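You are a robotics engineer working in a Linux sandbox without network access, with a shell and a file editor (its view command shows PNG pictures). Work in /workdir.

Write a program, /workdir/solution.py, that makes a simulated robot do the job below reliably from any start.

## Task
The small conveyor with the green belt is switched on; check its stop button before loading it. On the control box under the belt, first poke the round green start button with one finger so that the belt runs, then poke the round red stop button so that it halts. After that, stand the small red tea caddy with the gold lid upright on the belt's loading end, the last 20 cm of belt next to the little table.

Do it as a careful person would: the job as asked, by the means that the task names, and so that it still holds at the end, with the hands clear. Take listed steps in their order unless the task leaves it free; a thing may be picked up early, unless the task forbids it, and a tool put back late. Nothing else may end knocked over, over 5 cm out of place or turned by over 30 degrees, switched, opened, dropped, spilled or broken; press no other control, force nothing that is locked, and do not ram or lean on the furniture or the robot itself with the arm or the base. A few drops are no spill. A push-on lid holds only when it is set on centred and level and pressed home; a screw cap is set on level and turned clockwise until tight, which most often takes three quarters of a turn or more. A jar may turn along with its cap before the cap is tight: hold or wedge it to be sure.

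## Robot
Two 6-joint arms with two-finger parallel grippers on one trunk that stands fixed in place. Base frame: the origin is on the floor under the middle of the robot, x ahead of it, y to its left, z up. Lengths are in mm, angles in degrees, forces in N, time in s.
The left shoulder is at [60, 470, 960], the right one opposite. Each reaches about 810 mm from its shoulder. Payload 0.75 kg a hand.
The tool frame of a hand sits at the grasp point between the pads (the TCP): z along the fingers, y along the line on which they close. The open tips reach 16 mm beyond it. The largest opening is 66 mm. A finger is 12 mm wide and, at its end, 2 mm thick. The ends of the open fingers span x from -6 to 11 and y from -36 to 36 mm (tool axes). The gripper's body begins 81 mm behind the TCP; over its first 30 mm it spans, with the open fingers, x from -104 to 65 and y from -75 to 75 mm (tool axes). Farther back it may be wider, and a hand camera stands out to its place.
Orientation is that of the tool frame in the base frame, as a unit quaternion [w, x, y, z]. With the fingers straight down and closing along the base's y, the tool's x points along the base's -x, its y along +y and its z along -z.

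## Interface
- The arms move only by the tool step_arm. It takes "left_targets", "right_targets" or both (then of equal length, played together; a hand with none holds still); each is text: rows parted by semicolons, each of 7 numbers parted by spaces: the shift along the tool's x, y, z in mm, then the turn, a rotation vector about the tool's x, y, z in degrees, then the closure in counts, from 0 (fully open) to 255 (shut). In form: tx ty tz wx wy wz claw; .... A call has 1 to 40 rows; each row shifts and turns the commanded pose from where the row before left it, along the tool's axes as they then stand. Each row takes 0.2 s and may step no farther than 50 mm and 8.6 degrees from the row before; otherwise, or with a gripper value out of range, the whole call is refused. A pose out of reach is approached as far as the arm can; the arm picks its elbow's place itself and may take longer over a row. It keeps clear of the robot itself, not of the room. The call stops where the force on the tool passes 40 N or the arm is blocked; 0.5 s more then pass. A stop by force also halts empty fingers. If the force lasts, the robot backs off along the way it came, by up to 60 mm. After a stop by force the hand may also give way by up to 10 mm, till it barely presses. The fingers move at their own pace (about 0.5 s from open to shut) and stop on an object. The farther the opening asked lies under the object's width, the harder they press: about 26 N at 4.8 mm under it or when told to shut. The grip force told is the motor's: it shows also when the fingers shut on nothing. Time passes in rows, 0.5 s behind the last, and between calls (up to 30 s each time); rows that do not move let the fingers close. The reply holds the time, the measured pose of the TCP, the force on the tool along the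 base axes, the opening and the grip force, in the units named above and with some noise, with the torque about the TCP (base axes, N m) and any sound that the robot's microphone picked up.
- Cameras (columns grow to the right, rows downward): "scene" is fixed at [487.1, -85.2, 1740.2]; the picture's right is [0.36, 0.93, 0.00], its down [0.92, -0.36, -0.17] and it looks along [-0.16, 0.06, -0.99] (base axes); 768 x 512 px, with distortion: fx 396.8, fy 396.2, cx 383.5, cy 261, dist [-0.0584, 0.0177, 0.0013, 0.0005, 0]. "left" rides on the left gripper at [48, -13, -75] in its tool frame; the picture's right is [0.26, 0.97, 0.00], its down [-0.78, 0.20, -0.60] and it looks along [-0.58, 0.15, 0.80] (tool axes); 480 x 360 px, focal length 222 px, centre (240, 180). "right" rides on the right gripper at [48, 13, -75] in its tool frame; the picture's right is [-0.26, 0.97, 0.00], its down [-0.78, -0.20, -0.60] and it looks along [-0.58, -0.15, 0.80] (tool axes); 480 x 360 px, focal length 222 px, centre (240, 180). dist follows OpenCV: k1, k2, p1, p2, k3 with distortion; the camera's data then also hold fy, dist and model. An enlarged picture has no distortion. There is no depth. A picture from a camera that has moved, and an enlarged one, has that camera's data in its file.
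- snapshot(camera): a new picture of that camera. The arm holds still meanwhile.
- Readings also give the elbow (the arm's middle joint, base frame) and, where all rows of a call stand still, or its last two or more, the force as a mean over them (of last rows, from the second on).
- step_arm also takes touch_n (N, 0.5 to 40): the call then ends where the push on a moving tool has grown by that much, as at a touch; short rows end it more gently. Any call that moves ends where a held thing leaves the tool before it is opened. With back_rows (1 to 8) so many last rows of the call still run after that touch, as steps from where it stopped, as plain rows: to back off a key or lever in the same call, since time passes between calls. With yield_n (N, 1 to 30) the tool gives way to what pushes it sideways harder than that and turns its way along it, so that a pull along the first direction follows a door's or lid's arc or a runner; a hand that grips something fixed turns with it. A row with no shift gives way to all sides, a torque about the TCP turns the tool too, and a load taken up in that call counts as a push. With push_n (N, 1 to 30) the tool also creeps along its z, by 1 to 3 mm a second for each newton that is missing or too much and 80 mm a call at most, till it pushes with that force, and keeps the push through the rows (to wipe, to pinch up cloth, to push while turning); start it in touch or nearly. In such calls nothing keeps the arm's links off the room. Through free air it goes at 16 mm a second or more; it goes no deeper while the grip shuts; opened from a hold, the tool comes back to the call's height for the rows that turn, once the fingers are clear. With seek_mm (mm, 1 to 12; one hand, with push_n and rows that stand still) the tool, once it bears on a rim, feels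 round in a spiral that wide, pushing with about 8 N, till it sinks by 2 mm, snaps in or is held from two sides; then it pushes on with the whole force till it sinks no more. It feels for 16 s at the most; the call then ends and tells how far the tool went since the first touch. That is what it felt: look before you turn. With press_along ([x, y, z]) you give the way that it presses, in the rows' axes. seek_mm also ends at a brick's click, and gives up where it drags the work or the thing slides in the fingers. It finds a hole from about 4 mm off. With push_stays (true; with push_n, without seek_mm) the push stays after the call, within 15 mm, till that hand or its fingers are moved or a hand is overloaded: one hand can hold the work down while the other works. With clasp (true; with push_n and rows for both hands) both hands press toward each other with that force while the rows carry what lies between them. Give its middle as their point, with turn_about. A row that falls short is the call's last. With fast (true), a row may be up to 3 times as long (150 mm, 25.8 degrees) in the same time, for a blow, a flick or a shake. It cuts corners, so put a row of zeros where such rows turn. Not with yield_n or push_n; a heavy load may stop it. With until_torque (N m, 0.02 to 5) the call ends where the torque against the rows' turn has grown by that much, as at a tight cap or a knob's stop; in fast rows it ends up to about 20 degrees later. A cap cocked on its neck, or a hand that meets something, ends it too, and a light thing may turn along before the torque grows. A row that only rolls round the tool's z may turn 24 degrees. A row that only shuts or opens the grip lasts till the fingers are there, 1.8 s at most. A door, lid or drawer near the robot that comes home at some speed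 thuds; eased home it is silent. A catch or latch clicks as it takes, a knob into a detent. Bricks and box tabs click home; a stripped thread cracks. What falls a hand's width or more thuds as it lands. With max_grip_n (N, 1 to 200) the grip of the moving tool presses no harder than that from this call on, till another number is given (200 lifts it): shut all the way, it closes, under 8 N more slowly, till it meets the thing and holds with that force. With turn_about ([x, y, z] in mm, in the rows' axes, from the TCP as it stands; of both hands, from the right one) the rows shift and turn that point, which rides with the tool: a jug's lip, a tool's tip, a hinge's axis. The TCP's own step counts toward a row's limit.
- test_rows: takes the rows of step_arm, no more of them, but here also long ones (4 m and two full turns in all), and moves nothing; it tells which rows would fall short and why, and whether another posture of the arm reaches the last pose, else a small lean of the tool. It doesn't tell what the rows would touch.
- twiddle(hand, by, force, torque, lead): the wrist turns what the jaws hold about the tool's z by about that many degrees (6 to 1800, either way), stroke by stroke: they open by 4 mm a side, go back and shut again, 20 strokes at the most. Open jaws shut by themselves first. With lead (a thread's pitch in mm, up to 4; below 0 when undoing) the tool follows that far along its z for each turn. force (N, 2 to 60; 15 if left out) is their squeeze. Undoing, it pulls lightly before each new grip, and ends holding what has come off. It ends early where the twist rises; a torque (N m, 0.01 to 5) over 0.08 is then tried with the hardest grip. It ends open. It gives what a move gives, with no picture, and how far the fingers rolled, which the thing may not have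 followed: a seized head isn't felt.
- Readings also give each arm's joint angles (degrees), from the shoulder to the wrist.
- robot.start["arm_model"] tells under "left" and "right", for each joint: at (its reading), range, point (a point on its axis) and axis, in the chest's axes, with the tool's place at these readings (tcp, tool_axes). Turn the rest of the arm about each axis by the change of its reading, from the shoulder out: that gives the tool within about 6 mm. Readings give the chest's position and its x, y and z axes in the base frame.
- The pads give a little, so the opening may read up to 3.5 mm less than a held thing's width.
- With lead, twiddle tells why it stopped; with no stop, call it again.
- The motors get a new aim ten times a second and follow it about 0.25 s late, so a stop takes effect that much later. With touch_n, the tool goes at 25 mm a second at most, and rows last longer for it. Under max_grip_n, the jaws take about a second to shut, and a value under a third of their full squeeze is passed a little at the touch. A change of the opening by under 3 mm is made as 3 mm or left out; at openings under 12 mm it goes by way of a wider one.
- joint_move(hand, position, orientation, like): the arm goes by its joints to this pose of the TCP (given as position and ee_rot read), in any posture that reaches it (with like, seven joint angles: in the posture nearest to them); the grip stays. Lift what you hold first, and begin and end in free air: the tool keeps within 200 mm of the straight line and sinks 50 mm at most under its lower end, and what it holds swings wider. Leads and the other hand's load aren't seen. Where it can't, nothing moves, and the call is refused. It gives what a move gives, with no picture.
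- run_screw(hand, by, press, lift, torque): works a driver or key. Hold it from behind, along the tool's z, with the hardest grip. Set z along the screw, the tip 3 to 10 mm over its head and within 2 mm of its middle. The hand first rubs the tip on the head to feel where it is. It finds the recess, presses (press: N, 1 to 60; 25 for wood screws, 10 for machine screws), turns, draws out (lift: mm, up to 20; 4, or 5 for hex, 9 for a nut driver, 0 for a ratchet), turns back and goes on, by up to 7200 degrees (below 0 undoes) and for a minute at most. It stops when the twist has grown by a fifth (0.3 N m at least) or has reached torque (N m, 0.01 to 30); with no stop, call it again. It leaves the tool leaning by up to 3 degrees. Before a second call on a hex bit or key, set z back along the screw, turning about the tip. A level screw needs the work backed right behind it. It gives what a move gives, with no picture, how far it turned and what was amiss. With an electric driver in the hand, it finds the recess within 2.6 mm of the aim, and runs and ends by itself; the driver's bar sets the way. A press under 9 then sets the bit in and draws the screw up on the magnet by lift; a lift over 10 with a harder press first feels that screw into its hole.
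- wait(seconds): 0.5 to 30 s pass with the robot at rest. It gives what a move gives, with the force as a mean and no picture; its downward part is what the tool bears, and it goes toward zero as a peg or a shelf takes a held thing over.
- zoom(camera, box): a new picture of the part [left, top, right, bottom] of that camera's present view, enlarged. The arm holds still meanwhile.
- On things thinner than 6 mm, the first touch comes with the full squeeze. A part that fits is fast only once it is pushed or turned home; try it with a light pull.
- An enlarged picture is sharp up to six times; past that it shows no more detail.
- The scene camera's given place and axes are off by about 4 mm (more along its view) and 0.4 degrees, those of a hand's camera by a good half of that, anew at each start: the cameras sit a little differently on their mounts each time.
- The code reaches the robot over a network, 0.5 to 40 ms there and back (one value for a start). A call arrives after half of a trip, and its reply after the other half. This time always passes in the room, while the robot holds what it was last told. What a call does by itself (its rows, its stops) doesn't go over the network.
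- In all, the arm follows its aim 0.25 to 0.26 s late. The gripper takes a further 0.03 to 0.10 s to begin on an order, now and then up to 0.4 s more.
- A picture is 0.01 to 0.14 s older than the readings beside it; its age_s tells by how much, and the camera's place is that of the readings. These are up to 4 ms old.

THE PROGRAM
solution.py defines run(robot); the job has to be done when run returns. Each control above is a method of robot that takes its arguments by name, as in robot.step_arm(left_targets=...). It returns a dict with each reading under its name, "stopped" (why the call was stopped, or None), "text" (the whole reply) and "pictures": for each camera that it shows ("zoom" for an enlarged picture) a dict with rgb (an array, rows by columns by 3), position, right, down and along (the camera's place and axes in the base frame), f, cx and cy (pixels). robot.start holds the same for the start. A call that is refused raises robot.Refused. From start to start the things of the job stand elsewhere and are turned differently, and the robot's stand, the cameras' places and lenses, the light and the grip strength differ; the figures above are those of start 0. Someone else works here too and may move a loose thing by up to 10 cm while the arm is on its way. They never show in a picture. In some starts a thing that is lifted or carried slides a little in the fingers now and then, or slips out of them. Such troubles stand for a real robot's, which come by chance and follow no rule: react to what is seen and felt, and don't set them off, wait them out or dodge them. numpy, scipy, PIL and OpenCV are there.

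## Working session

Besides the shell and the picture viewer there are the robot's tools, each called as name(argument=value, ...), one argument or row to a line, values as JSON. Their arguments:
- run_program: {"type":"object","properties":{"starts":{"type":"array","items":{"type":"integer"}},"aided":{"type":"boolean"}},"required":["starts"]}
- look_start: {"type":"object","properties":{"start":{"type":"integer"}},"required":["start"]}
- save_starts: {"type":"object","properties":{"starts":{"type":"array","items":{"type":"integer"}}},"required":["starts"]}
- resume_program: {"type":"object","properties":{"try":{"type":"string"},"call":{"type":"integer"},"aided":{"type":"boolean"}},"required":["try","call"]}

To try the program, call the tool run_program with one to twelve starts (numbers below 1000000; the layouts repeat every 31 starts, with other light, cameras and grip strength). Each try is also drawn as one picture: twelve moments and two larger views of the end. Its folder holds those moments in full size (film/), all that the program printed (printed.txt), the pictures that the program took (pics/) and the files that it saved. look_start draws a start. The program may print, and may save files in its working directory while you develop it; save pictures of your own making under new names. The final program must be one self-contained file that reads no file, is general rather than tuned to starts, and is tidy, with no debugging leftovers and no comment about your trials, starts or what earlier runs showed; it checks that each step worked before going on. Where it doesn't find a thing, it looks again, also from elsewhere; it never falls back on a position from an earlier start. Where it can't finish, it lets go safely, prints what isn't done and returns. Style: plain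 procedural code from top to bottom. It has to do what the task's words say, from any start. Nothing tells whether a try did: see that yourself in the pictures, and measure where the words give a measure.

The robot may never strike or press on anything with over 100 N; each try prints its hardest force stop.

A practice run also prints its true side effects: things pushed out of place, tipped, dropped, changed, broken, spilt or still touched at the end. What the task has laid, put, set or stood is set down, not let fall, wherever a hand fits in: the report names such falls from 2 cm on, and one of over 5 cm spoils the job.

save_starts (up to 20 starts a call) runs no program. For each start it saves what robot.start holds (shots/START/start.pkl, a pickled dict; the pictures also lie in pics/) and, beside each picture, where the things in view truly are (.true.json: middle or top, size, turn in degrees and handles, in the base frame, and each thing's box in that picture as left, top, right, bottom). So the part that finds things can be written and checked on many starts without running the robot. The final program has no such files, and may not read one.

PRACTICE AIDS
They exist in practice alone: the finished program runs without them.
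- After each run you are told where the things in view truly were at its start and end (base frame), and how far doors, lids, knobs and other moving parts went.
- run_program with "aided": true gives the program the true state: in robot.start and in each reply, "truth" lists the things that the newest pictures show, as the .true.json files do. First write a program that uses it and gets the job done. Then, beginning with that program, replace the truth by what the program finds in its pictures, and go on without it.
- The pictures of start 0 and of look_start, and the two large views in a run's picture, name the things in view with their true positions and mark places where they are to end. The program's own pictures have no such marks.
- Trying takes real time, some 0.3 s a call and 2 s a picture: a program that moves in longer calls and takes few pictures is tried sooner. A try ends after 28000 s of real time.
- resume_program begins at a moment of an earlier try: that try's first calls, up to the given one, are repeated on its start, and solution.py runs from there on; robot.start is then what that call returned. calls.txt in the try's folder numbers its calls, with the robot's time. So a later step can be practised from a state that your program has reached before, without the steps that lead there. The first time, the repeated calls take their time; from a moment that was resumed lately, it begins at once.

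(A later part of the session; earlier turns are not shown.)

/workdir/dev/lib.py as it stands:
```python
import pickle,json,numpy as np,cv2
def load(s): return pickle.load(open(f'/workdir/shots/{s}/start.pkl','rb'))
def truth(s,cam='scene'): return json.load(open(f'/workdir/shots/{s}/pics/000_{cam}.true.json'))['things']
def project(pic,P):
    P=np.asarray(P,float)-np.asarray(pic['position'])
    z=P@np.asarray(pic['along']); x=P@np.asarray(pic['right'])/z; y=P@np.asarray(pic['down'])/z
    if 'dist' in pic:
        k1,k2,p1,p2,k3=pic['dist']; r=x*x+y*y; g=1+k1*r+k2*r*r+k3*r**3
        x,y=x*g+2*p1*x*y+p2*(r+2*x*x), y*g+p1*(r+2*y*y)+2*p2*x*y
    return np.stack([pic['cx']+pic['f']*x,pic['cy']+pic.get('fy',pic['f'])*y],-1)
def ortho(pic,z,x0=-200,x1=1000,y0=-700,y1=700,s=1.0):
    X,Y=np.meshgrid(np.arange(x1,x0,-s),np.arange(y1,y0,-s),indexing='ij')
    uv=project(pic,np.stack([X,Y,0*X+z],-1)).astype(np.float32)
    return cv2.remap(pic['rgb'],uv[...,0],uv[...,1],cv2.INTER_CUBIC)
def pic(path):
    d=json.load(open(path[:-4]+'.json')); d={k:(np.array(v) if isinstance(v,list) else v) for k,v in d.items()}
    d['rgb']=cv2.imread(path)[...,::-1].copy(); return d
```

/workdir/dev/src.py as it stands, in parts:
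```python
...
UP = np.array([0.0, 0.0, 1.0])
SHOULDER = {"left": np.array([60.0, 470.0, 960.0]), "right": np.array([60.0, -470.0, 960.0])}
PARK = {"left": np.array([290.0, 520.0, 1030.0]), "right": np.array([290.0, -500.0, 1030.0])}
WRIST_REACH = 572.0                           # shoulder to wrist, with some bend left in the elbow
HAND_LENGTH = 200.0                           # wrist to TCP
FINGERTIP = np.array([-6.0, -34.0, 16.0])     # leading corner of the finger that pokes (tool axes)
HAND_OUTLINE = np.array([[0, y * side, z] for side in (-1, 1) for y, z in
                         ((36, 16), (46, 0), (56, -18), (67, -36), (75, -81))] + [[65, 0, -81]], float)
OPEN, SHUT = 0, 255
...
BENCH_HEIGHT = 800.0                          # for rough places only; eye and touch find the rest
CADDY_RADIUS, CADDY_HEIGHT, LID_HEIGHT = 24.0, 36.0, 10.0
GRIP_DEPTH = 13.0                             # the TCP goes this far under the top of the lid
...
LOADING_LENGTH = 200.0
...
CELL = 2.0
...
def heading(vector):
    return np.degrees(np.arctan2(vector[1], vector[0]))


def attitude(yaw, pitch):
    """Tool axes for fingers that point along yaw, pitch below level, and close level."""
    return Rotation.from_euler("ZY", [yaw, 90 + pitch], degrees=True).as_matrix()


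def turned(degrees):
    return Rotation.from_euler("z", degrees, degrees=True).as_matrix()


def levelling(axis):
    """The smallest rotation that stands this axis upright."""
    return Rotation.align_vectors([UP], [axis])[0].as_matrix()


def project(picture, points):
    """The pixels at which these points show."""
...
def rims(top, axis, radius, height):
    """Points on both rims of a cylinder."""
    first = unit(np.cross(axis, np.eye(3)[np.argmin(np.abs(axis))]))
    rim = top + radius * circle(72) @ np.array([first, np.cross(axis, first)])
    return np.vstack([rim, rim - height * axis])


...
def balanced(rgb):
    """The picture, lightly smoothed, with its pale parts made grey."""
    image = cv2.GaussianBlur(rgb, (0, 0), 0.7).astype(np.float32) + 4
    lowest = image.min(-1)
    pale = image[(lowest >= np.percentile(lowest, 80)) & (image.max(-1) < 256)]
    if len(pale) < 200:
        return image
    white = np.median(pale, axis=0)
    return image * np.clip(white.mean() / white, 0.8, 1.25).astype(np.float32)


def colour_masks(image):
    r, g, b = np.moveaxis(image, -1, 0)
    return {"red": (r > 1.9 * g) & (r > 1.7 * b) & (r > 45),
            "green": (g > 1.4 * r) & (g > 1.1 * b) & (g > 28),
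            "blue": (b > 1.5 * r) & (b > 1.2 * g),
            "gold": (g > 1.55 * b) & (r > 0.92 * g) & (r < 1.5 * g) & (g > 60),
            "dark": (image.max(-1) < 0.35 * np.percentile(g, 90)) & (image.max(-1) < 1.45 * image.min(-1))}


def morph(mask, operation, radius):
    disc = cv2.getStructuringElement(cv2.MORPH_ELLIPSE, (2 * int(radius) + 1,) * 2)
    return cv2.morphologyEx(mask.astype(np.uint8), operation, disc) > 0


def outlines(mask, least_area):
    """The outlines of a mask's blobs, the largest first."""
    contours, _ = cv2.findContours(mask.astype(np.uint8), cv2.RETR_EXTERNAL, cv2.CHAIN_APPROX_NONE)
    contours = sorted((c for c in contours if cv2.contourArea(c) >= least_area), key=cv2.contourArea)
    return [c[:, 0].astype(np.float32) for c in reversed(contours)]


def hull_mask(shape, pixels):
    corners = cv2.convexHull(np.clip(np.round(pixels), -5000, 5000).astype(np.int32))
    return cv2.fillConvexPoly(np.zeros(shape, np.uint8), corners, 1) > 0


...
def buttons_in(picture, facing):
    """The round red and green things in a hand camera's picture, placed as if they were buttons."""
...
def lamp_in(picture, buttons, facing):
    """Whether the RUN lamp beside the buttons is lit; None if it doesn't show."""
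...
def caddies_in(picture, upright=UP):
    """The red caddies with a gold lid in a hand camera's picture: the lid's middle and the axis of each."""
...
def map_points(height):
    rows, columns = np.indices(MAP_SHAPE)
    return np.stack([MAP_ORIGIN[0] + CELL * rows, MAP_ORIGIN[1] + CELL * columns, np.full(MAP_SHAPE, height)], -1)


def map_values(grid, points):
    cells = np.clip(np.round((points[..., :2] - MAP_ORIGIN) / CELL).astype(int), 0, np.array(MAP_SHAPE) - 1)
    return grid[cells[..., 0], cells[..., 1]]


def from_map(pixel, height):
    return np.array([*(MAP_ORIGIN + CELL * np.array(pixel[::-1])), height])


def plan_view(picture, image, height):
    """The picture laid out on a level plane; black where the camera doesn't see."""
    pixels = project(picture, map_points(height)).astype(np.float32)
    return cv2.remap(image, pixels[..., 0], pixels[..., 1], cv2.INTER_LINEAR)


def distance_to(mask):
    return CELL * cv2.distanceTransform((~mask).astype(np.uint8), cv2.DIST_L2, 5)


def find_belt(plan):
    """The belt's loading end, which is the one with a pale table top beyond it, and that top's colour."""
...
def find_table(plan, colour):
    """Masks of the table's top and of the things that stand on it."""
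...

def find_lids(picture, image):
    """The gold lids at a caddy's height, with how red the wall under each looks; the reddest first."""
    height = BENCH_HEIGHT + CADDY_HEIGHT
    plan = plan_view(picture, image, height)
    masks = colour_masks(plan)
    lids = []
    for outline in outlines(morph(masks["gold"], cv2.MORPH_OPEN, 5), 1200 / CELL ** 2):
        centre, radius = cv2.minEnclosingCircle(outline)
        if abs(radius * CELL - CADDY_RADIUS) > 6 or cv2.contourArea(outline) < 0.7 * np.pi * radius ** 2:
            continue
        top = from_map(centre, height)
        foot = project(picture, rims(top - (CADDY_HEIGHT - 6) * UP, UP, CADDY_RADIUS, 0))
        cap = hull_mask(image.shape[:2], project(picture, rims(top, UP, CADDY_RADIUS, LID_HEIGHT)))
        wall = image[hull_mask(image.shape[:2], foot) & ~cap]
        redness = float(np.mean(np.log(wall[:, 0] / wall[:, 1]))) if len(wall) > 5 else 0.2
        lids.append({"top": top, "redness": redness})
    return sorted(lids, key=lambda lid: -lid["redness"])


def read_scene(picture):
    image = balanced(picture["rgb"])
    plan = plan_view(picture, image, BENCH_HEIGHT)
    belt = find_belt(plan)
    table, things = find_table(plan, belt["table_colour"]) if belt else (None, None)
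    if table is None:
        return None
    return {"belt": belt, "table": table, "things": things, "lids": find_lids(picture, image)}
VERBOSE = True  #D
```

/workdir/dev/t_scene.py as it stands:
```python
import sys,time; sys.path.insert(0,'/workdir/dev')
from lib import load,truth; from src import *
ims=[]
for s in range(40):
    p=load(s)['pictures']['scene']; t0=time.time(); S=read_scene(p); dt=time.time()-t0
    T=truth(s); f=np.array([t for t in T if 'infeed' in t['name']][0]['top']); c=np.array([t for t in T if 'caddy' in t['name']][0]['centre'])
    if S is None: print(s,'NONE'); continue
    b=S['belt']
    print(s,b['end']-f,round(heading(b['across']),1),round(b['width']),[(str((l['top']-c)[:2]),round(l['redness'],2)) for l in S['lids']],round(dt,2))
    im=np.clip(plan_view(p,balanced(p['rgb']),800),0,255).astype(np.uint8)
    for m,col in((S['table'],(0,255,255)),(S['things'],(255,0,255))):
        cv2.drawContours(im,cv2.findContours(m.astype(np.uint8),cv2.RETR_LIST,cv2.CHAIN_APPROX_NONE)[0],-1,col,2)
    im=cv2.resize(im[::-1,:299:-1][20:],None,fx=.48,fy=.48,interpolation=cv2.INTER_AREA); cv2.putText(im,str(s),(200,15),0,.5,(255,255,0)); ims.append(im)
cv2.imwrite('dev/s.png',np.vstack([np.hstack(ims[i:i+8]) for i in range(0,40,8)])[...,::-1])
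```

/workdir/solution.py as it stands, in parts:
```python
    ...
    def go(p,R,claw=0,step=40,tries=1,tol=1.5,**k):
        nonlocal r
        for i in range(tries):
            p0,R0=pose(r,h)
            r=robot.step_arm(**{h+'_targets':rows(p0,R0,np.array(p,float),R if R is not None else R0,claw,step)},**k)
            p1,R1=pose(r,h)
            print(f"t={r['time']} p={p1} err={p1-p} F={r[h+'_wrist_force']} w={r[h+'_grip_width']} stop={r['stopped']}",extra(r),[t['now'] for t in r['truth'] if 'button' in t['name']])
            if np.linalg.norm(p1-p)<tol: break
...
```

View /workdir/dev/m1.png

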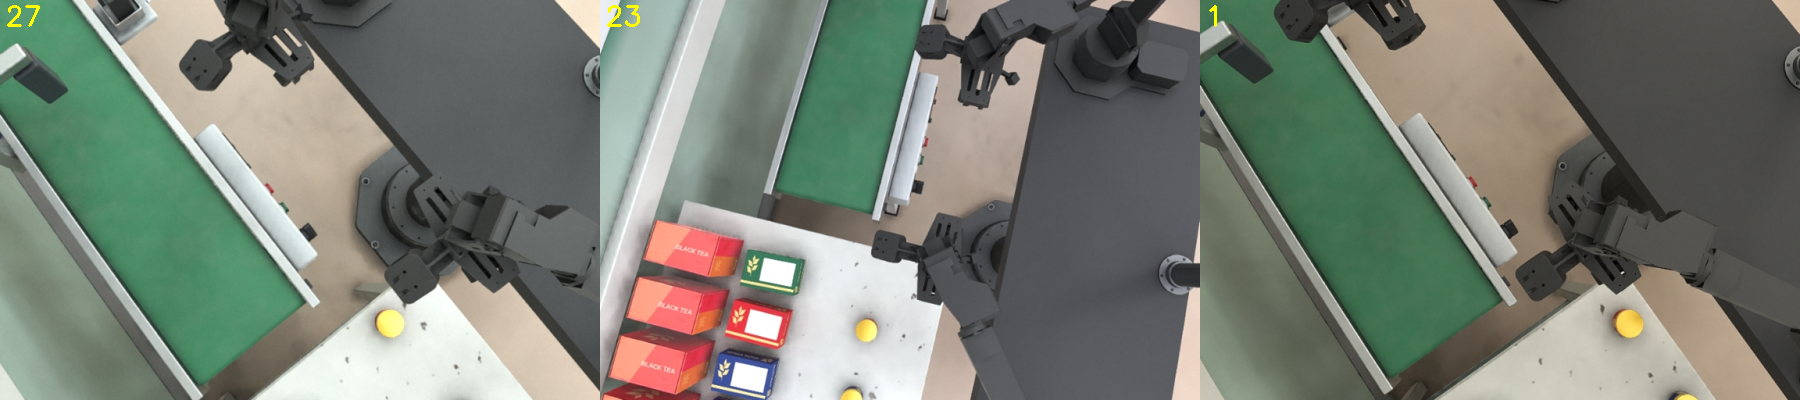

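```bash
cd /workdir; python3 - <<'E'
s=open('dev/src.py').read()
s=s.replace("np.percentile(lowest, 80)) & (image.max(-1) < 256)]","np.percentile(lowest, 94)) & (image.max(-1) < 257)]")
s=s.replace('''"gold": (g > 1.55 * b) & (r > 0.92 * g)''','''"gold": (g > np.minimum(1.55 * b, b + 65)) & (r > 0.92 * g)''')
i=s.index("def find_lids(")
s=s[:i]+'''def find_lids(picture, image):
    """The middles of the round gold lids at a caddy's height."""
    height = BENCH_HEIGHT + CADDY_HEIGHT
    gold = colour_masks(plan_view(picture, image, height))["gold"]
    lids = []
    for outline in outlines(morph(gold, cv2.MORPH_OPEN, 5), 1200 / CELL ** 2):
        centre, radius = cv2.minEnclosingCircle(outline)
        if abs(radius * CELL - CADDY_RADIUS) < 6 and cv2.contourArea(outline) > 0.7 * np.pi * radius ** 2:
            lids.append(from_map(centre, height))
    return lids


def redness(robot, picture, lid):
    """How much more red than blue shows round a lid in an enlarged picture, in mm2."""
    rows, columns = picture["rgb"].shape[:2]
    corner = np.clip(project(picture, lid) - (63, 42), 0, (columns - 126, rows - 84)).astype(int)
    box = [int(value) for value in (*corner, *(corner + (126, 84)))]
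    zoom = robot.zoom(camera="scene", box=box)["pictures"]["zoom"]
    r, g, b = np.moveaxis(balanced(zoom["rgb"]), -1, 0)
    caddy = hull_mask(r.shape, project(zoom, rims(lid, UP, CADDY_RADIUS + 3, CADDY_HEIGHT)))
    excess = np.sum(caddy & (r > 1.5 * g) & (r > 1.5 * b)) - np.sum(caddy & (b > 1.25 * r))
    return excess * (np.linalg.norm(lid - zoom["position"]) / zoom["f"]) ** 2


def read_scene(picture):
    image = balanced(picture["rgb"])
    plan = plan_view(picture, image, BENCH_HEIGHT)
    belt = find_belt(plan)
    table, things = find_table(plan, belt["table_colour"]) if belt else (None, None)
    if table is None:
        return None
    return {"picture": picture, "belt": belt, "table": table, "things": things, "lids": find_lids(picture, image)}


def survey(rig):
    """Take both hands out of the way and look at the scene from above; None if it can't be made out."""
    for shift in (0, 90, -90):
        for hand in PARK:
            park(rig, hand, shift)
        scene = read_scene(look(rig, "scene"))
        if scene:
            return scene
    return None


# ---------------------------------------------------------------- motion

def look(rig, camera):
    return rig["robot"].snapshot(camera=camera)["pictures"][camera]


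def position_of(rig, hand):
    return np.array(rig["now"][hand + "_position"], float)


def axes_of(rig, hand):
    w, x, y, z = rig["now"][hand + "_ee_rot"]
    return Rotation.from_quat([x, y, z, w]).as_matrix()


def force_on(rig, hand):
    return np.array(rig["now"].get(hand + "_mean force", rig["now"][hand + "_wrist_force"]), float)


def step(rig, hand, shift, axes=None, pace=40, pause=0, **options):
    """One straight move by this shift (base axes) and to these tool axes. False if it was stopped."""
    start = rig["axes"][hand]
    turn = Rotation.from_matrix(start.T @ (start if axes is None else axes)).as_rotvec()
    count = int(min(max(np.linalg.norm(shift) / pace, np.degrees(np.linalg.norm(turn)) / 7) + 1, 40 - pause))
    rows = [np.concatenate([(start @ Rotation.from_rotvec(turn * i / count).as_matrix()).T @ shift,
                            np.degrees(turn)]) / count for i in range(count)] + [np.zeros(6)] * pause
    text = "; ".join(" ".join(f"{value:.3f}" for value in row) + f" {rig['claw'][hand]}" for row in rows)
    rig["now"] = rig["robot"].step_arm(**{hand + "_targets": text}, **options)
    rig["axes"][hand] = start @ Rotation.from_rotvec(turn).as_matrix()
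    if Rotation.from_matrix(rig["axes"][hand].T @ axes_of(rig, hand)).magnitude() > np.radians(6):
        rig["axes"][hand] = axes_of(rig, hand)
    trace(rig, hand, shift)  #D
    return not rig["now"]["stopped"]


def move(rig, hand, goal, axes=None, within=10, pace=40):
    """Go to a place, making up for the soft joints' lag till the hand is that close. False if stopped."""
    for _ in range(5):
        if not step(rig, hand, goal - position_of(rig, hand), axes, pace):
            return False
        if np.linalg.norm(goal - position_of(rig, hand)) < within:
            break
    return True


def swing(rig, hand, goal, axes, wrist_bend):
    """Go to a pose in free air by the joints, to have the wrist bent down (+) or up (-) there."""
    x, y, z, w = (float(value) for value in Rotation.from_matrix(axes).as_quat())
    base = heading(goal - SHOULDER[hand]) * (1 if hand == "right" else -1)
    rig["now"] = rig["robot"].joint_move(hand=hand, position=[float(value) for value in goal],
                                         orientation=[w, x, y, z],
                                         like=[float(base), 0, 0, 120, 0, wrist_bend, 0])
    rig["axes"][hand] = axes_of(rig, hand) if rig["now"]["stopped"] else axes
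    trace(rig, hand, np.zeros(3))  #D
    return not rig["now"]["stopped"]


def set_claw(rig, hand, closure):
    rig["claw"][hand] = closure
    step(rig, hand, np.zeros(3), pause=2)


def park(rig, hand, shift=0):
    """Rise, then go to rest in front of the shoulder, fingers down."""
    goal, axes = PARK[hand] + [0, shift, 0], attitude(0, 85)
    here = position_of(rig, hand)
    if np.linalg.norm(goal - here) < 30:
        return
    if here[2] < goal[2] - 110:
        step(rig, hand, (goal[2] - 90 - here[2]) * UP)
    joints = rig["now"][hand + "_joint angles"]
    if joints[5] < 15 or abs(joints[4]) > 60:
        swing(rig, hand, goal, axes, 80)
    else:
        move(rig, hand, goal, axes, within=25)


# ---------------------------------------------------------------- the buttons

def sight_panel(rig, belt):
    """The pair of buttons as the right hand's camera sees it, and the RUN lamp's state; or None."""
    picture = look(rig, "right")
    facing = -belt["across"]
    found = buttons_in(picture, facing)
    pairs = [{"green": green, "red": red} for green in found["green"] for red in found["red"]
             if 30 < np.linalg.norm(green - red) < 75 and abs(green[2] - red[2]) < 15
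             and abs((green - red) @ facing) < 30 and (red - belt["end"]) @ facing > belt["width"] / 2
             and red[2] < belt["end"][2]]
    if VERBOSE: print("   panel", found, [lamp_in(picture, p, facing) for p in pairs])  #D
    if not pairs:
        return None
    return {"buttons": pairs[0], "lit": lamp_in(picture, pairs[0], facing)}


def tip_to(rig, belt, button, back, aside, above, within):
    """Bring the poking fingertip to a place in front of a button."""
    axes = attitude(heading(belt["across"]) + 30, 45)
    tip = button - back * belt["across"] + aside * belt["along"] + above * UP
    return move(rig, "right", tip - axes_of(rig, "right") @ FINGERTIP, axes, within)


def find_panel(rig, belt):
    """Lower the right hand beside the conveyor and look along its side for the buttons."""
    yaw = heading(belt["across"])
    side = belt["end"] - (belt["width"] / 2 + 185) * belt["across"]
    for index, distance in enumerate((220, 290, 160, 360)):
        place = side + distance * belt["along"]
        if index == 0 and not swing(rig, "right", place + 60 * (belt["across"] + belt["along"]) + 125 * UP,
                                    attitude(yaw + 35, 25), -40):
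            return None
        for drop in (0, 30):
            if not move(rig, "right", place - drop * UP, attitude(yaw + 30, 45)):
                return None
            panel = sight_panel(rig, belt)
            if panel:
                return panel
    return None


def check_panel(rig, belt, buttons):
    """Stand back from the buttons to see them and the lamp, from more than one place if need be."""
    panel = None
    for back, aside, above in ((55, 30, 65), (60, 50, 80), (45, 25, 50)):
        tip_to(rig, belt, buttons["red"], back, aside, above, 8)
        panel = sight_panel(rig, belt) or panel
        if panel and panel["lit"] is not None:
            break
    return panel


def poke(rig, belt, colour, button, force):
    """Push a button in with one fingertip and draw back. True if it clicked."""
    for back, aside, above in ((42, 22, 32), (24, 19, 14)):
        if not tip_to(rig, belt, button, back, aside, above, 3):
            return False
        seen = [place for place in buttons_in(look(rig, "right"), -belt["across"])[colour]
                if np.linalg.norm(place - button) < 30]
        if VERBOSE: print("   button", colour, seen)  #D
        if not seen:
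            return False
        button = seen[0]
    if not tip_to(rig, belt, button, 16, 0, 0, 2):
        return False

    push = belt["across"]
    clicked, free = False, None
    for _ in range(28):
        offset = button - position_of(rig, "right") - axes_of(rig, "right") @ FINGERTIP
        gap = offset @ push
        drift = np.clip(offset - gap * push, -2, 2) if gap > 4 else 0
        going = step(rig, "right", (2 if clicked else 3) * push + drift, pause=2)
        resisting = -force_on(rig, "right") @ push
        if free is None or gap > 7:
            free = resisting
        if VERBOSE: print("   gap", round(gap, 1), "off", offset - gap * push, "push", round(resisting - free, 1))  #D
        if clicked or not going or gap < -16 or resisting - free > force:
            break
        clicked = "click" in rig["now"]["text"]
    if VERBOSE: look(rig, "right")  #D
    step(rig, "right", -45 * push)
    return clicked


def test_buttons(rig, belt):
    """Start the belt and stop it again. Gives what went wrong, or None."""
    panel = find_panel(rig, belt)
    if not panel:
        return "the start and stop buttons were not found"
    panel = check_panel(rig, belt, panel["buttons"]) or panel
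    for colour, running in (("green", True), ("red", False)):
        for force in (18, 24, 28, 28):
            clicked = poke(rig, belt, colour, panel["buttons"][colour], force)
            panel = check_panel(rig, belt, panel["buttons"]) or {"buttons": panel["buttons"], "lit": None}
            if panel["lit"] == running or (panel["lit"] is None and clicked):
                break
        else:
            return "the belt did not start" if running else "the belt did not stop"
    return None


def leave_panel(rig, belt):
    """Lift the right hand out of the gap in front of the conveyor."""
    here = position_of(rig, "right")
    move(rig, "right", here + 50 * belt["along"] + (belt["end"][2] + 130 - here[2]) * UP + 40 * belt["across"],
         attitude(heading(belt["across"]) + 35, 25), within=25)


# ---------------------------------------------------------------- the caddy

def wrist_distance(hand, top, axes):
    return np.linalg.norm(top - GRIP_DEPTH * UP - HAND_LENGTH * axes[:, 2] - SHOULDER[hand])


def reach_of(hand, place):
    return np.linalg.norm((place - SHOULDER[hand])[..., :2], axis=-1)


def hand_clearance(room, top, axes):
    """How far the low parts of the open hand keep from other things as it comes down on a caddy."""
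    parts = np.vstack([top - GRIP_DEPTH * UP + (HAND_OUTLINE - [0, 0, back]) @ axes.T for back in (0, 20, 40)])
    return map_values(room, parts[parts[:, 2] < top[2] + 28]).min()


def plan_grasp(hand, top, goal, things):
    """Tool axes in which this hand can both take the caddy and set it down at the goal; or None.

    The pitch is the same at both ends, which keeps the caddy upright. Steep and straight ahead is
    preferred, unless something stands where the fingers would go.
    """
    room = distance_to(things)
    options = []
    for pitch in range(75, 39, -1):
        for swivel in range(-45, 46, 5) if pitch > 58 else (0,):
            ends = [attitude(heading(place - SHOULDER[hand]) + swivel, pitch) for place in (top, goal)]
            if max(wrist_distance(hand, place, axes) for place, axes in zip((top, goal), ends)) < WRIST_REACH:
                clearance = min(hand_clearance(room, place, axes) for place, axes in zip((top, goal), ends))
                options.append((min(clearance, 22) + 0.3 * pitch - 0.1 * abs(swivel), ends))
    return max(options, key=lambda option: option[0])[1] if options else None


def belt_spot(belt, top):
    """Where the lid is to be on the loading end: clear of the roller, and about as far out as the pick."""
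    spots = np.array([belt["end"] + 0.6 * LOADING_LENGTH * belt["along"] + offset * belt["across"]
                      for offset in range(-40, 31, 10)]) + CADDY_HEIGHT * UP
    return spots[np.argmin(np.abs(reach_of("right", spots) - reach_of("right", top)))]


def relay_spot(scene, things):
    """The free place on the table that is nearest to the right arm, as the place of the lid; or None."""
    spots = map_points(BENCH_HEIGHT + CADDY_HEIGHT)[(distance_to(~scene["table"]) > CADDY_RADIUS + 20)
                                                   & (distance_to(things) > CADDY_RADIUS + 35)]
    return spots[np.argmin(reach_of("right", spots))] if len(spots) else None


def on_loading_end(belt, top):
    offset = top - belt["end"]
    return (0.4 * LOADING_LENGTH < offset @ belt["along"] < LOADING_LENGTH - CADDY_RADIUS - 8
            and abs(offset @ belt["across"]) < belt["width"] / 2 - CADDY_RADIUS - 15)


def sight_caddy(rig, hand, expected, upright=UP):
    """The red caddy nearest to where it is expected, in this hand's camera: its lid and axis; or None."""
    found = [(top, axis) for top, axis in caddies_in(look(rig, hand), upright) if abs(top[2] - expected[2]) < 70]
    return min(found, key=lambda caddy: np.linalg.norm(caddy[0] - expected)) if found else None


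def hover(rig, hand, top, axes):
    """Hold the open hand at a distance from a place, pointing at it; gives the red caddy if it shows."""
    for back, aside in ((130, 0), (150, 35)):
        goal = top - GRIP_DEPTH * UP - back * axes[:, 2] + aside * axes[:, 1]
        if position_of(rig, hand)[2] > goal[2] + 50:
            step(rig, hand, goal + 40 * UP - position_of(rig, hand), axes)
        move(rig, hand, goal, axes, within=8)
        caddy = sight_caddy(rig, hand, top)
        if caddy:
            return caddy
    return None


def close_in(rig, hand, caddy, axes):
    """Bring the open fingers round the caddy, looking again at each stage. Gives its axis, or None."""
    top, axis = caddy
    stages = [75, 42, 0]
    for _ in range(8):
        back = stages[0]
        here, level = position_of(rig, hand), levelling(axis)
        goal = here + level @ (top - here) - GRIP_DEPTH * UP - back * axes[:, 2]
        trim = axes @ (level @ axes_of(rig, hand)).T if back > 50 else np.eye(3)
        expected = goal + back * axes[:, 2] + GRIP_DEPTH * UP
        if not move(rig, hand, goal, trim @ rig["axes"][hand], within=2.5 if back < 50 else 5, pace=15):
            return None
        caddy = sight_caddy(rig, hand, expected, axis)
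        if not caddy:
            return None
        top, axis = caddy
        here = position_of(rig, hand)
        miss = here + levelling(axis) @ (top - here) - expected
        if VERBOSE: print("   stage", back, "miss", miss, "axis", axis * 100)  #D
        if np.linalg.norm(miss) > 12 + 0.3 * back:
            return None
        if np.linalg.norm(miss) < (5 if back else 6):
            stages.pop(0)
        if not stages:
            return axis
    return None


def holding(rig, hand):
    return 30 < rig["now"][hand + "_grip_width"] < 2 * CADDY_RADIUS + 6


def lower_to_touch(rig, hand, limit):
    """Go down in small steps till the surface takes the caddy's weight. False if nothing is met."""
    start, bearing = position_of(rig, hand), []
    for _ in range(40):
        drift = np.clip(start - position_of(rig, hand), -1.5, 1.5) * [1, 1, 0]
        if not step(rig, hand, drift - 3 * UP, pause=2):
            return holding(rig, hand)
        bearing.append(force_on(rig, hand)[2])
        if VERBOSE: print("   bearing", bearing[-1])  #D
        if len(bearing) > 2 and bearing[-1] - min(bearing[1:]) > 6:
            return True
        if position_of(rig, hand)[2] < limit or not holding(rig, hand):
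            return False
    return False


def let_go(rig, hand):
    """Open the fingers and draw them back along themselves and up."""
    set_claw(rig, hand, OPEN)
    step(rig, hand, 15 * UP - 30 * axes_of(rig, hand)[:, 2], pace=12)
    step(rig, hand, 50 * UP - 50 * axes_of(rig, hand)[:, 2])


def carry(rig, hand, shift, swivel, lift):
    """Grip the caddy that is between the fingers, move it by this shift and set it down."""
    set_claw(rig, hand, SHUT)
    origin, axes = position_of(rig, hand), rig["axes"][hand]
    if not holding(rig, hand):
        return False
    if not move(rig, hand, origin + lift * UP, within=4, pace=15) or not holding(rig, hand):
        return False
    if VERBOSE: sight_caddy(rig, hand, position_of(rig, hand))  #D
    if not move(rig, hand, origin + shift + lift * UP, turned(swivel) @ axes, within=6, pace=25):
        return False
    if VERBOSE: sight_caddy(rig, hand, position_of(rig, hand))  #D
    if not holding(rig, hand):
        return False
    move(rig, hand, origin + shift + 18 * UP, within=5, pace=10)
    return lower_to_touch(rig, hand, origin[2] - 30)


def load_caddy(rig):
    """Stand the red caddy on the loading end, by way of the table's corner if need be."""
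    for _ in range(6):
        scene = survey(rig)
        belt = scene["belt"]
        scores = [redness(rig["robot"], scene["picture"], lid) for lid in scene["lids"]]
        if VERBOSE: print("lids", scene["lids"], scores)  #D
        top = scene["lids"][int(np.argmax(scores))]
        if on_loading_end(belt, top):
            return None
        things = scene["things"] & (np.linalg.norm(map_points(top[2]) - top, axis=-1) > CADDY_RADIUS + 14)
        hand, goal = "right", belt_spot(belt, top)
        plan = plan_grasp(hand, top, goal, things)
        if not plan:
            hand, goal = "left", relay_spot(scene, things)
            plan = plan_grasp(hand, top, goal, things)
        if VERBOSE: print("plan", hand, top, goal, [heading(a[:, 2]) for a in plan], np.degrees(np.arcsin(-plan[0][2, 2])))  #D
        caddy = hover(rig, hand, top, plan[0])
        if caddy and close_in(rig, hand, caddy, plan[0]) is not None:
            if VERBOSE: print("GRASP", hand, "tcp-scene", position_of(rig, hand) - top + GRIP_DEPTH * UP)  #D
            carry(rig, hand, goal - top, heading(plan[1][:, 2]) - heading(plan[0][:, 2]), 40 if hand == "right" else 25)
        let_go(rig, hand)
    return "the caddy is not on the loading end"


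def run(robot):
    rig = {"robot": robot, "now": robot.start, "claw": {"left": OPEN, "right": OPEN}}
    rig["axes"] = {hand: axes_of(rig, hand) for hand in SHOULDER}
    scene = survey(rig)
    trouble = test_buttons(rig, scene["belt"])
    leave_panel(rig, scene["belt"])
    trouble = trouble or load_caddy(rig)
    print("Not done:", trouble) if trouble else print("Done.")
VERBOSE = True  #D
def trace(rig, hand, shift):  #D
    r = rig["now"]  #D
    extra = [l for l in r["text"].split("\\n") if not l.startswith(("left_", "right_", "chest", "time", "right joints", "left joints"))]  #D
    tr = [str(t["centre"]) + str(t["tilt"]) for t in r.get("truth", []) if t["name"] == "small tea caddy"][:1] + [t["now"] for t in r.get("truth", []) if "button" in t["name"] and t["now"] > 0.05]  #D
    print(f"t={r['time']} {hand[0]} d={shift} p={position_of(rig, hand)} F={force_on(rig, hand)} w={r[hand + '_grip_width']} q={np.array(r[hand + '_joint angles']).round().astype(int)}", r["stopped"] or "", extra or "", tr or "")  #D
'''
open('dev/src.py','w').write(s)
E
sed -i 's/range(40):/range(100):/; s/\[(str((l\[.top.\]-c)\[:2\]),round(l\[.redness.\],2)) for l in S\[.lids.\]\]/[str((l-c)[:2]) for l in S["lids"]]/; s/range(0,40,8)/range(40,96,8)/' dev/t_scene.py; python3 dev/t_scene.py | awk '{$NF=""; print}' | sed -n '22p;28p;41,100p' | cut -c1-90 | paste - - ; cp dev/src.py solution.py
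```

```text
21 [ 3. 144. 0.] 0.0 242 ['[52.8 83.6]'] 	27 [ 2. 142. 0.] 0.0 240 ['[ 1.7 -4.5]'] 
40 [ -4. 142. 0.] 0.0 240 ['[-8.2 -6.7]', '[-44.7 85.5]'] 	41 [ -5.9 144.1 0. ] 0.3 242 ['[-7.4 -5.8]'] 
42 [ 5. 142. 0.] 0.0 242 ['[ 99.1 156. ]', '[ 1. -4.4]'] 	43 [ 1.8 146.4 0. ] -0.2 243 ['[3.3 2.3]'] 
44 [ 10. 142. 0.] 0.0 244 ['[-93.4 142.6]', '[ 1. -4.]'] 	45 [ 6. 144. 0.] 0.0 244 ['[0.8 0.8]', '[ 13.5 124. ]'] 
46 [ -5.8 141.2 0. ] -0.6 244 ['[-4. 2.]', '[113.1 211.6]'] 	47 [ -0.4 145.8 0. ] 0.2 244 ['[-2. 1.]', '[106.5 178.7]'] 
48 [ 1.3 148.1 0. ] 0.2 240 ['[-79. 123.]', '[-5. 0.]'] 	49 [ 7. 140. 0.] 0.0 242 ['[ 3.1 -5.8]', '[70. 66.]'] 
50 [ 3. 152. 0.] 0.0 242 ['[ 3.8 -2. ]', '[19.9 85.9]'] 	51 [ 0. 150. 0.] 0.0 244 ['[-4.1 3.5]'] 
52 [ -4.5 142.5 0. ] 0.3 243 ['[-6.8 -5.9]', '[49. 78.2]'] 	53 [ -5.1 138.2 0. ] 0.2 238 ['[-4. -7.7]', '[ 5.8 76.7]'] 
54 [ 4.5 146.3 0. ] -0.2 241 ['[ -4.8 153.2]', '[-0.2 -0.2]'] 	55 [ -5. 144. 0.] -0.0 242 ['[ 27. 130.]', '[-4. 1.]'] 
56 [ 3. 140. 0.] 0.0 242 ['[64.1 38.4]', '[ 2. -5.]'] 	57 [ 2. 150. 0.] 0.0 244 ['[-2.2 -1.2]'] 
58 [ -1. 152. 0.] 0.0 242 ['[-1.4 2.7]'] 	59 [ -6.5 134. 0. ] 0.2 244 ['[ -7.9 -11.6]', '[71. 93.]'] 
60 [ 2. 140. 0.] 0.0 240 ['[-2.9 -7. ]', '[ -2.6 107.8]'] 	61 [ -0.5 140.5 0. ] -0.3 243 ['[-2. -4.]', '[ 25.7 105.4]'] 
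62 [ 2. 146. 0.] 0.0 244 ['[ 59. 218.5]', '[-0.5 5.3]'] 	63 [ 9. 148. 0.] 0.0 242 ['[1.6 4.3]'] 
64 [ 3.6 146.4 0. ] -0.2 242 ['[3. 4.6]', '[153. 186.]'] 	65 [ 0. 146. 0.] 0.0 240 ['[-0.3 -2.4]', '[-122. 138.6]'] 
66 [ 9.5 136.3 0. ] 0.4 244 ['[ 2.7 -12.5]', '[-29.3 89.3]'] 	67 [ 6. 142. 0.] -0.0 244 ['[ 2. -4.]'] 
68 [ 1. 144. 0.] 0.0 246 ['[ 0.8 -3.2]'] 	69 [ -2.3 146.7 0. ] -0.4 242 ['[-3.5 2.3]', '[-76. 132.]'] 
70 [ -6. 146. 0.] 0.0 240 ['[-9. 0.]'] 	71 [ 3.5 146.4 0. ] -0.4 243 ['[-1. -2.]', '[-39. 92.]'] 
72 [ -3. 144. 0.] 0.0 242 ['[-2.4 -4.2]'] 	73 [ 7. 144. 0.] 0.0 242 ['[ 5.7 -2. ]', '[105. 159.]'] 
74 [ 3. 138. 0.] 0.0 242 ['[-0.4 -5.1]', '[-111.4 183.9]'] 	75 [ 2.3 154.2 0. ] -0.3 244 ['[-91.5 156.4]', '[1.5 8.5]'] 
76 [ 6.1 145.3 0. ] -0.9 240 ['[ 17.8 122.4]', '[ 5.2 -0.8]'] 	77 [ 6.7 150.6 0. ] -0.3 245 ['[4.6 6.4]'] 
78 [ -1. 138. 0.] 0.0 242 ['[-1.3 -5.1]', '[107. 171.5]'] 	79 [-13. 146. 0.] 0.0 242 ['[-13. 3.]', '[-89. 128.]'] 
80 [ 2.4 150.1 0. ] 0.2 243 ['[61.8 77.6]', '[-3.6 5.3]'] 	81 [ -5. 142. 0.] 0.0 242 ['[-2. -1.]', '[15. 88.]'] 
82 [ 2. 146. 0.] 0.0 240 ['[-81. 191.]', '[-5. 1.5]'] 	83 [ 9. 146. 0.] -0.0 242 ['[ 4. -5.3]', '[59. 78.3]'] 
84 [ 8.2 150.1 0. ] 0.4 245 ['[10.4 88. ]', '[-1.6 2. ]'] 	85 [ 2. 150. 0.] 0.0 240 ['[ 0.1 -2.6]', '[ -5. 150.]'] 
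86 [ -5. 136. 0.] 0.0 242 ['[ 26. 121.2]', '[-6. -8.]'] 	87 [ -3. 142. 0.] 0.0 242 ['[-1.3 -0.1]', '[59.8 43.5]'] 
88 [ -1.6 145.9 0. ] 0.2 243 ['[ 29. 222.]', '[-5.9 1.4]'] 	89 [ -1.4 146.5 0. ] -0.3 245 ['[-4. 2.4]'] 
90 [ 1. 142. 0.] 0.0 242 ['[ 3.8 -3.6]'] 	91 [ -2. 150. 0.] 0.0 240 ['[-8.4 6.9]', '[ -6.6 123.8]'] 
92 [ 3. 142. 0.] 0.0 242 ['[-1.6 -4.6]', '[ 26.3 104.5]'] 	93 [ -0. 150. 0.] 0.0 244 ['[ 58. 221.8]', '[-1. 10.]'] 
94 [ 3. 149.1 0. ] 0.8 240 ['[-3.2 2.2]'] 	95 [ 2.9 138.1 0. ] 0.2 244 ['[147.5 173.8]'] 
96 [ 3. 144. 0.] 0.0 242 ['[-2.5 -3. ]', '[-126.2 137.6]'] 	97 [ 3. 150. 0.] 0.0 242 ['[-29. 105.]', '[1. 4.4]'] 
98 [ 5.7 146.4 0. ] -0.2 243 ['[-2.7 -0.3]'] 	99 [ -8.3 146.7 0. ] -0.5 246 ['[-8.5 2.7]'] 
```

run_program(
  starts=[0],
  aided=true,
)

```text
start 0: the program ran to its end; ended at 213 s after 238 calls; force stops 1, the hardest at 40 N; side effects: small tea caddy was let fall 3 cm into its place; picture: runs/010_start0/film.png
truly, at the start (base frame, mm): date coder start button middle [418.0, -150.0, 708.0], slid to -0.0 (shut 0.0, open 5.0); date coder stop button middle [418.0, -200.0, 708.0], slid to -0.0 (shut 0.0, open 5.0); small tea caddy middle [381.0, 247.0, 818.0], turned 142.0 degrees; date coder infeed top [620.0, -120.0, 800.0], turned -90.0 degrees; date coder power switch middle [413.0, -80.0, 700.0], turned to 90.0 degrees (shut 0.0, open 90.0); ink cartridge middle [430.0, -660.0, 832.0], turned -90.0 degrees; packed tea box middle [680.0, 210.0, 830.0], turned -177.0 degrees
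truly, at the end (base frame, mm): date coder start button middle [418.0, -150.0, 708.0], slid to -0.0 (shut 0.0, open 5.0); date coder stop button middle [418.0, -200.0, 708.0], slid to -0.0 (shut 0.0, open 5.0); small tea caddy middle [393.0, 163.0, 818.0], turned 137.0 degrees; date coder infeed top [620.0, -120.0, 800.0], turned -90.0 degrees; small tea caddy middle [440.0, 457.0, 818.0], turned 90.0 degrees; date coder power switch middle [413.0, -80.0, 700.0], turned to 90.0 degrees (shut 0.0, open 90.0); packed tea box middle [680.0, 210.0, 830.0], turned -177.0 degrees; packed tea box middle [680.0, 325.0, 830.0], turned -180.0 degrees; packed tea box middle [680.0, 555.0, 830.0], turned 177.0 degrees; packed tea box middle [680.0, 440.0, 830.0], turned -177.0 degrees
truly, parts that move: date coder start button slides from 0 (shut) to 5 (open) mm: -0 at the start, -0 to 5 on the way, -0 at the end; date coder stop button slides from 0 (shut) to 5 (open) mm: -0 at the start, -0 to 4.8 on the way, -0 at the end; date coder power switch turns from 0 (shut) to 90 (open) degrees: 90 at the start, 90 to 90 on the way, 90 at the end
.   -1. ] w=66.0 q=[62 25  0 80  0 28  0]  ['stops so far: 1, the hardest at 40 N'] ['[393.0, 163.0, 818.0]0']
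t=203.7 r d=[  0.2   4.9 -72.7] p=[350.5  86.5 926.1] F=[2.5 3.3 5.3] w=66.0 q=[62 32  0 83  0 18  0]  ['stops so far: 1, the hardest at 40 N'] ['[393.0, 163.0, 818.0]0']
t=204.4 r d=[-3.4 -7.5 -9.6] p=[347.1  81.  911.9] F=[3.8 5.9 5.2] w=66.0 q=[62 32  0 85  0 16  0]  ['stops so far: 1, the hardest at 40 N'] ['[393.0, 163.0, 818.0]0']
      lid [408.5 158.4 835.4] [ 8.1 -3.8 99.6] 0.13 whole ('[409.3 159.2 834.5]', '[ 5.7 -8.9 99.4]', 0.42)
t=206.1 r d=[ 42.6  25.  -39.4] p=[387.5 106.3 871.7] F=[-13.5 -16.9   2.5] w=66.0 q=[ 58  43   0  73  21  19 -19]  ['stops so far: 1, the hardest at 40 N'] ['[393.0, 163.0, 818.0]0']
      lid [409.4 160.8 842.6] [10.1 -2.4 99.5] 0.19 whole ('[409.8 161.7 842.2]', '[ 7.2 -5.9 99.6]', 0.34)
   stage 75 miss [-1.8  7.7  9.1] axis [ 7.2 -5.9 99.6]
t=206.9 r d=[0.3 7.4 9.9] p=[391.1 111.4 881.7] F=[-12.6 -21.3   1.8] w=66.0 q=[ 58  44   0  68  16  24 -13]  ['stops so far: 1, the hardest at 40 N'] ['[393.0, 163.0, 818.0]0']
      lid [405.6 160.2 844.1] [ 8.2 -3.7 99.6] 0.16 whole ('[406.1 161.  843.3]', '[ 6.1 -8.4 99.5]', 0.28)
   stage 75 miss [-3.5 -2.2 -0.4] axis [ 6.1 -8.4 99.5]
t=208.2 r d=[  3.9  20.4 -24.2] p=[395.  132.7 858.6] F=[-14.1 -23.2   1.7] w=66.0 q=[ 59  50   0  60  14  25 -11]  ['stops so far: 1, the hardest at 40 N'] ['[393.0, 163.0, 818.0]0']
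      lid [406.6 160.8 842.2] [ 8.6 -1.8 99.6] 0.23 whole ('[407.  161.1 842. ]', '[ 7.9 -5.6 99.5]', 0.26)
   stage 42 miss [-0.2  2.5  1.1] axis [ 7.9 -5.6 99.5]
t=209.4 r d=[ 13.4  27.4 -30.2] p=[409.7 161.7 829.2] F=[-16.3 -29.5   3.5] w=66.0 q=[60 62  0 43 11 31 -8]  ['stops so far: 1, the hardest at 40 N'] ['[393.0, 163.0, 818.0]0']
      lid [423.2 181.  835.8] [ 3.7 -1.2 99.9] 0.9 whole ('[414.9 169.  833.8]', '[ -4.3 -16.6  98.5]', 1.01)
   stage 0 miss [14.6 20.9 -5.4] axis [ 3.7 -1.2 99.9]
t=210.7 r d=[0. 0. 0.] p=[410.1 163.1 829.4] F=[-17.3 -28.9   3.8] w=66.0 q=[60 62  0 43 11 31 -7]  ['stops so far: 1, the hardest at 40 N'] ['[393.0, 163.0, 818.0]0']
t=212.0 r d=[ -8.1 -19.6  36.2] p=[396.8 141.  837.5] F=[16.6 27.5 -5.8] w=66.0 q=[59 55  0 54 13 28 -9]  ['stops so far: 1, the hardest at 40 N'] ['[393.0, 163.0, 818.0]0']
t=213.1 r d=[-12.6 -31.7  86.5] p=[383.9 109.7 927.7] F=[13.  21.4 -2.7] w=66.0 q=[59 40  0 66 12 32 -9]  ['stops so far: 1, the hardest at 40 N'] ['[393.0, 163.0, 818.0]0']
Not done: the caddy is not on the loading end
```

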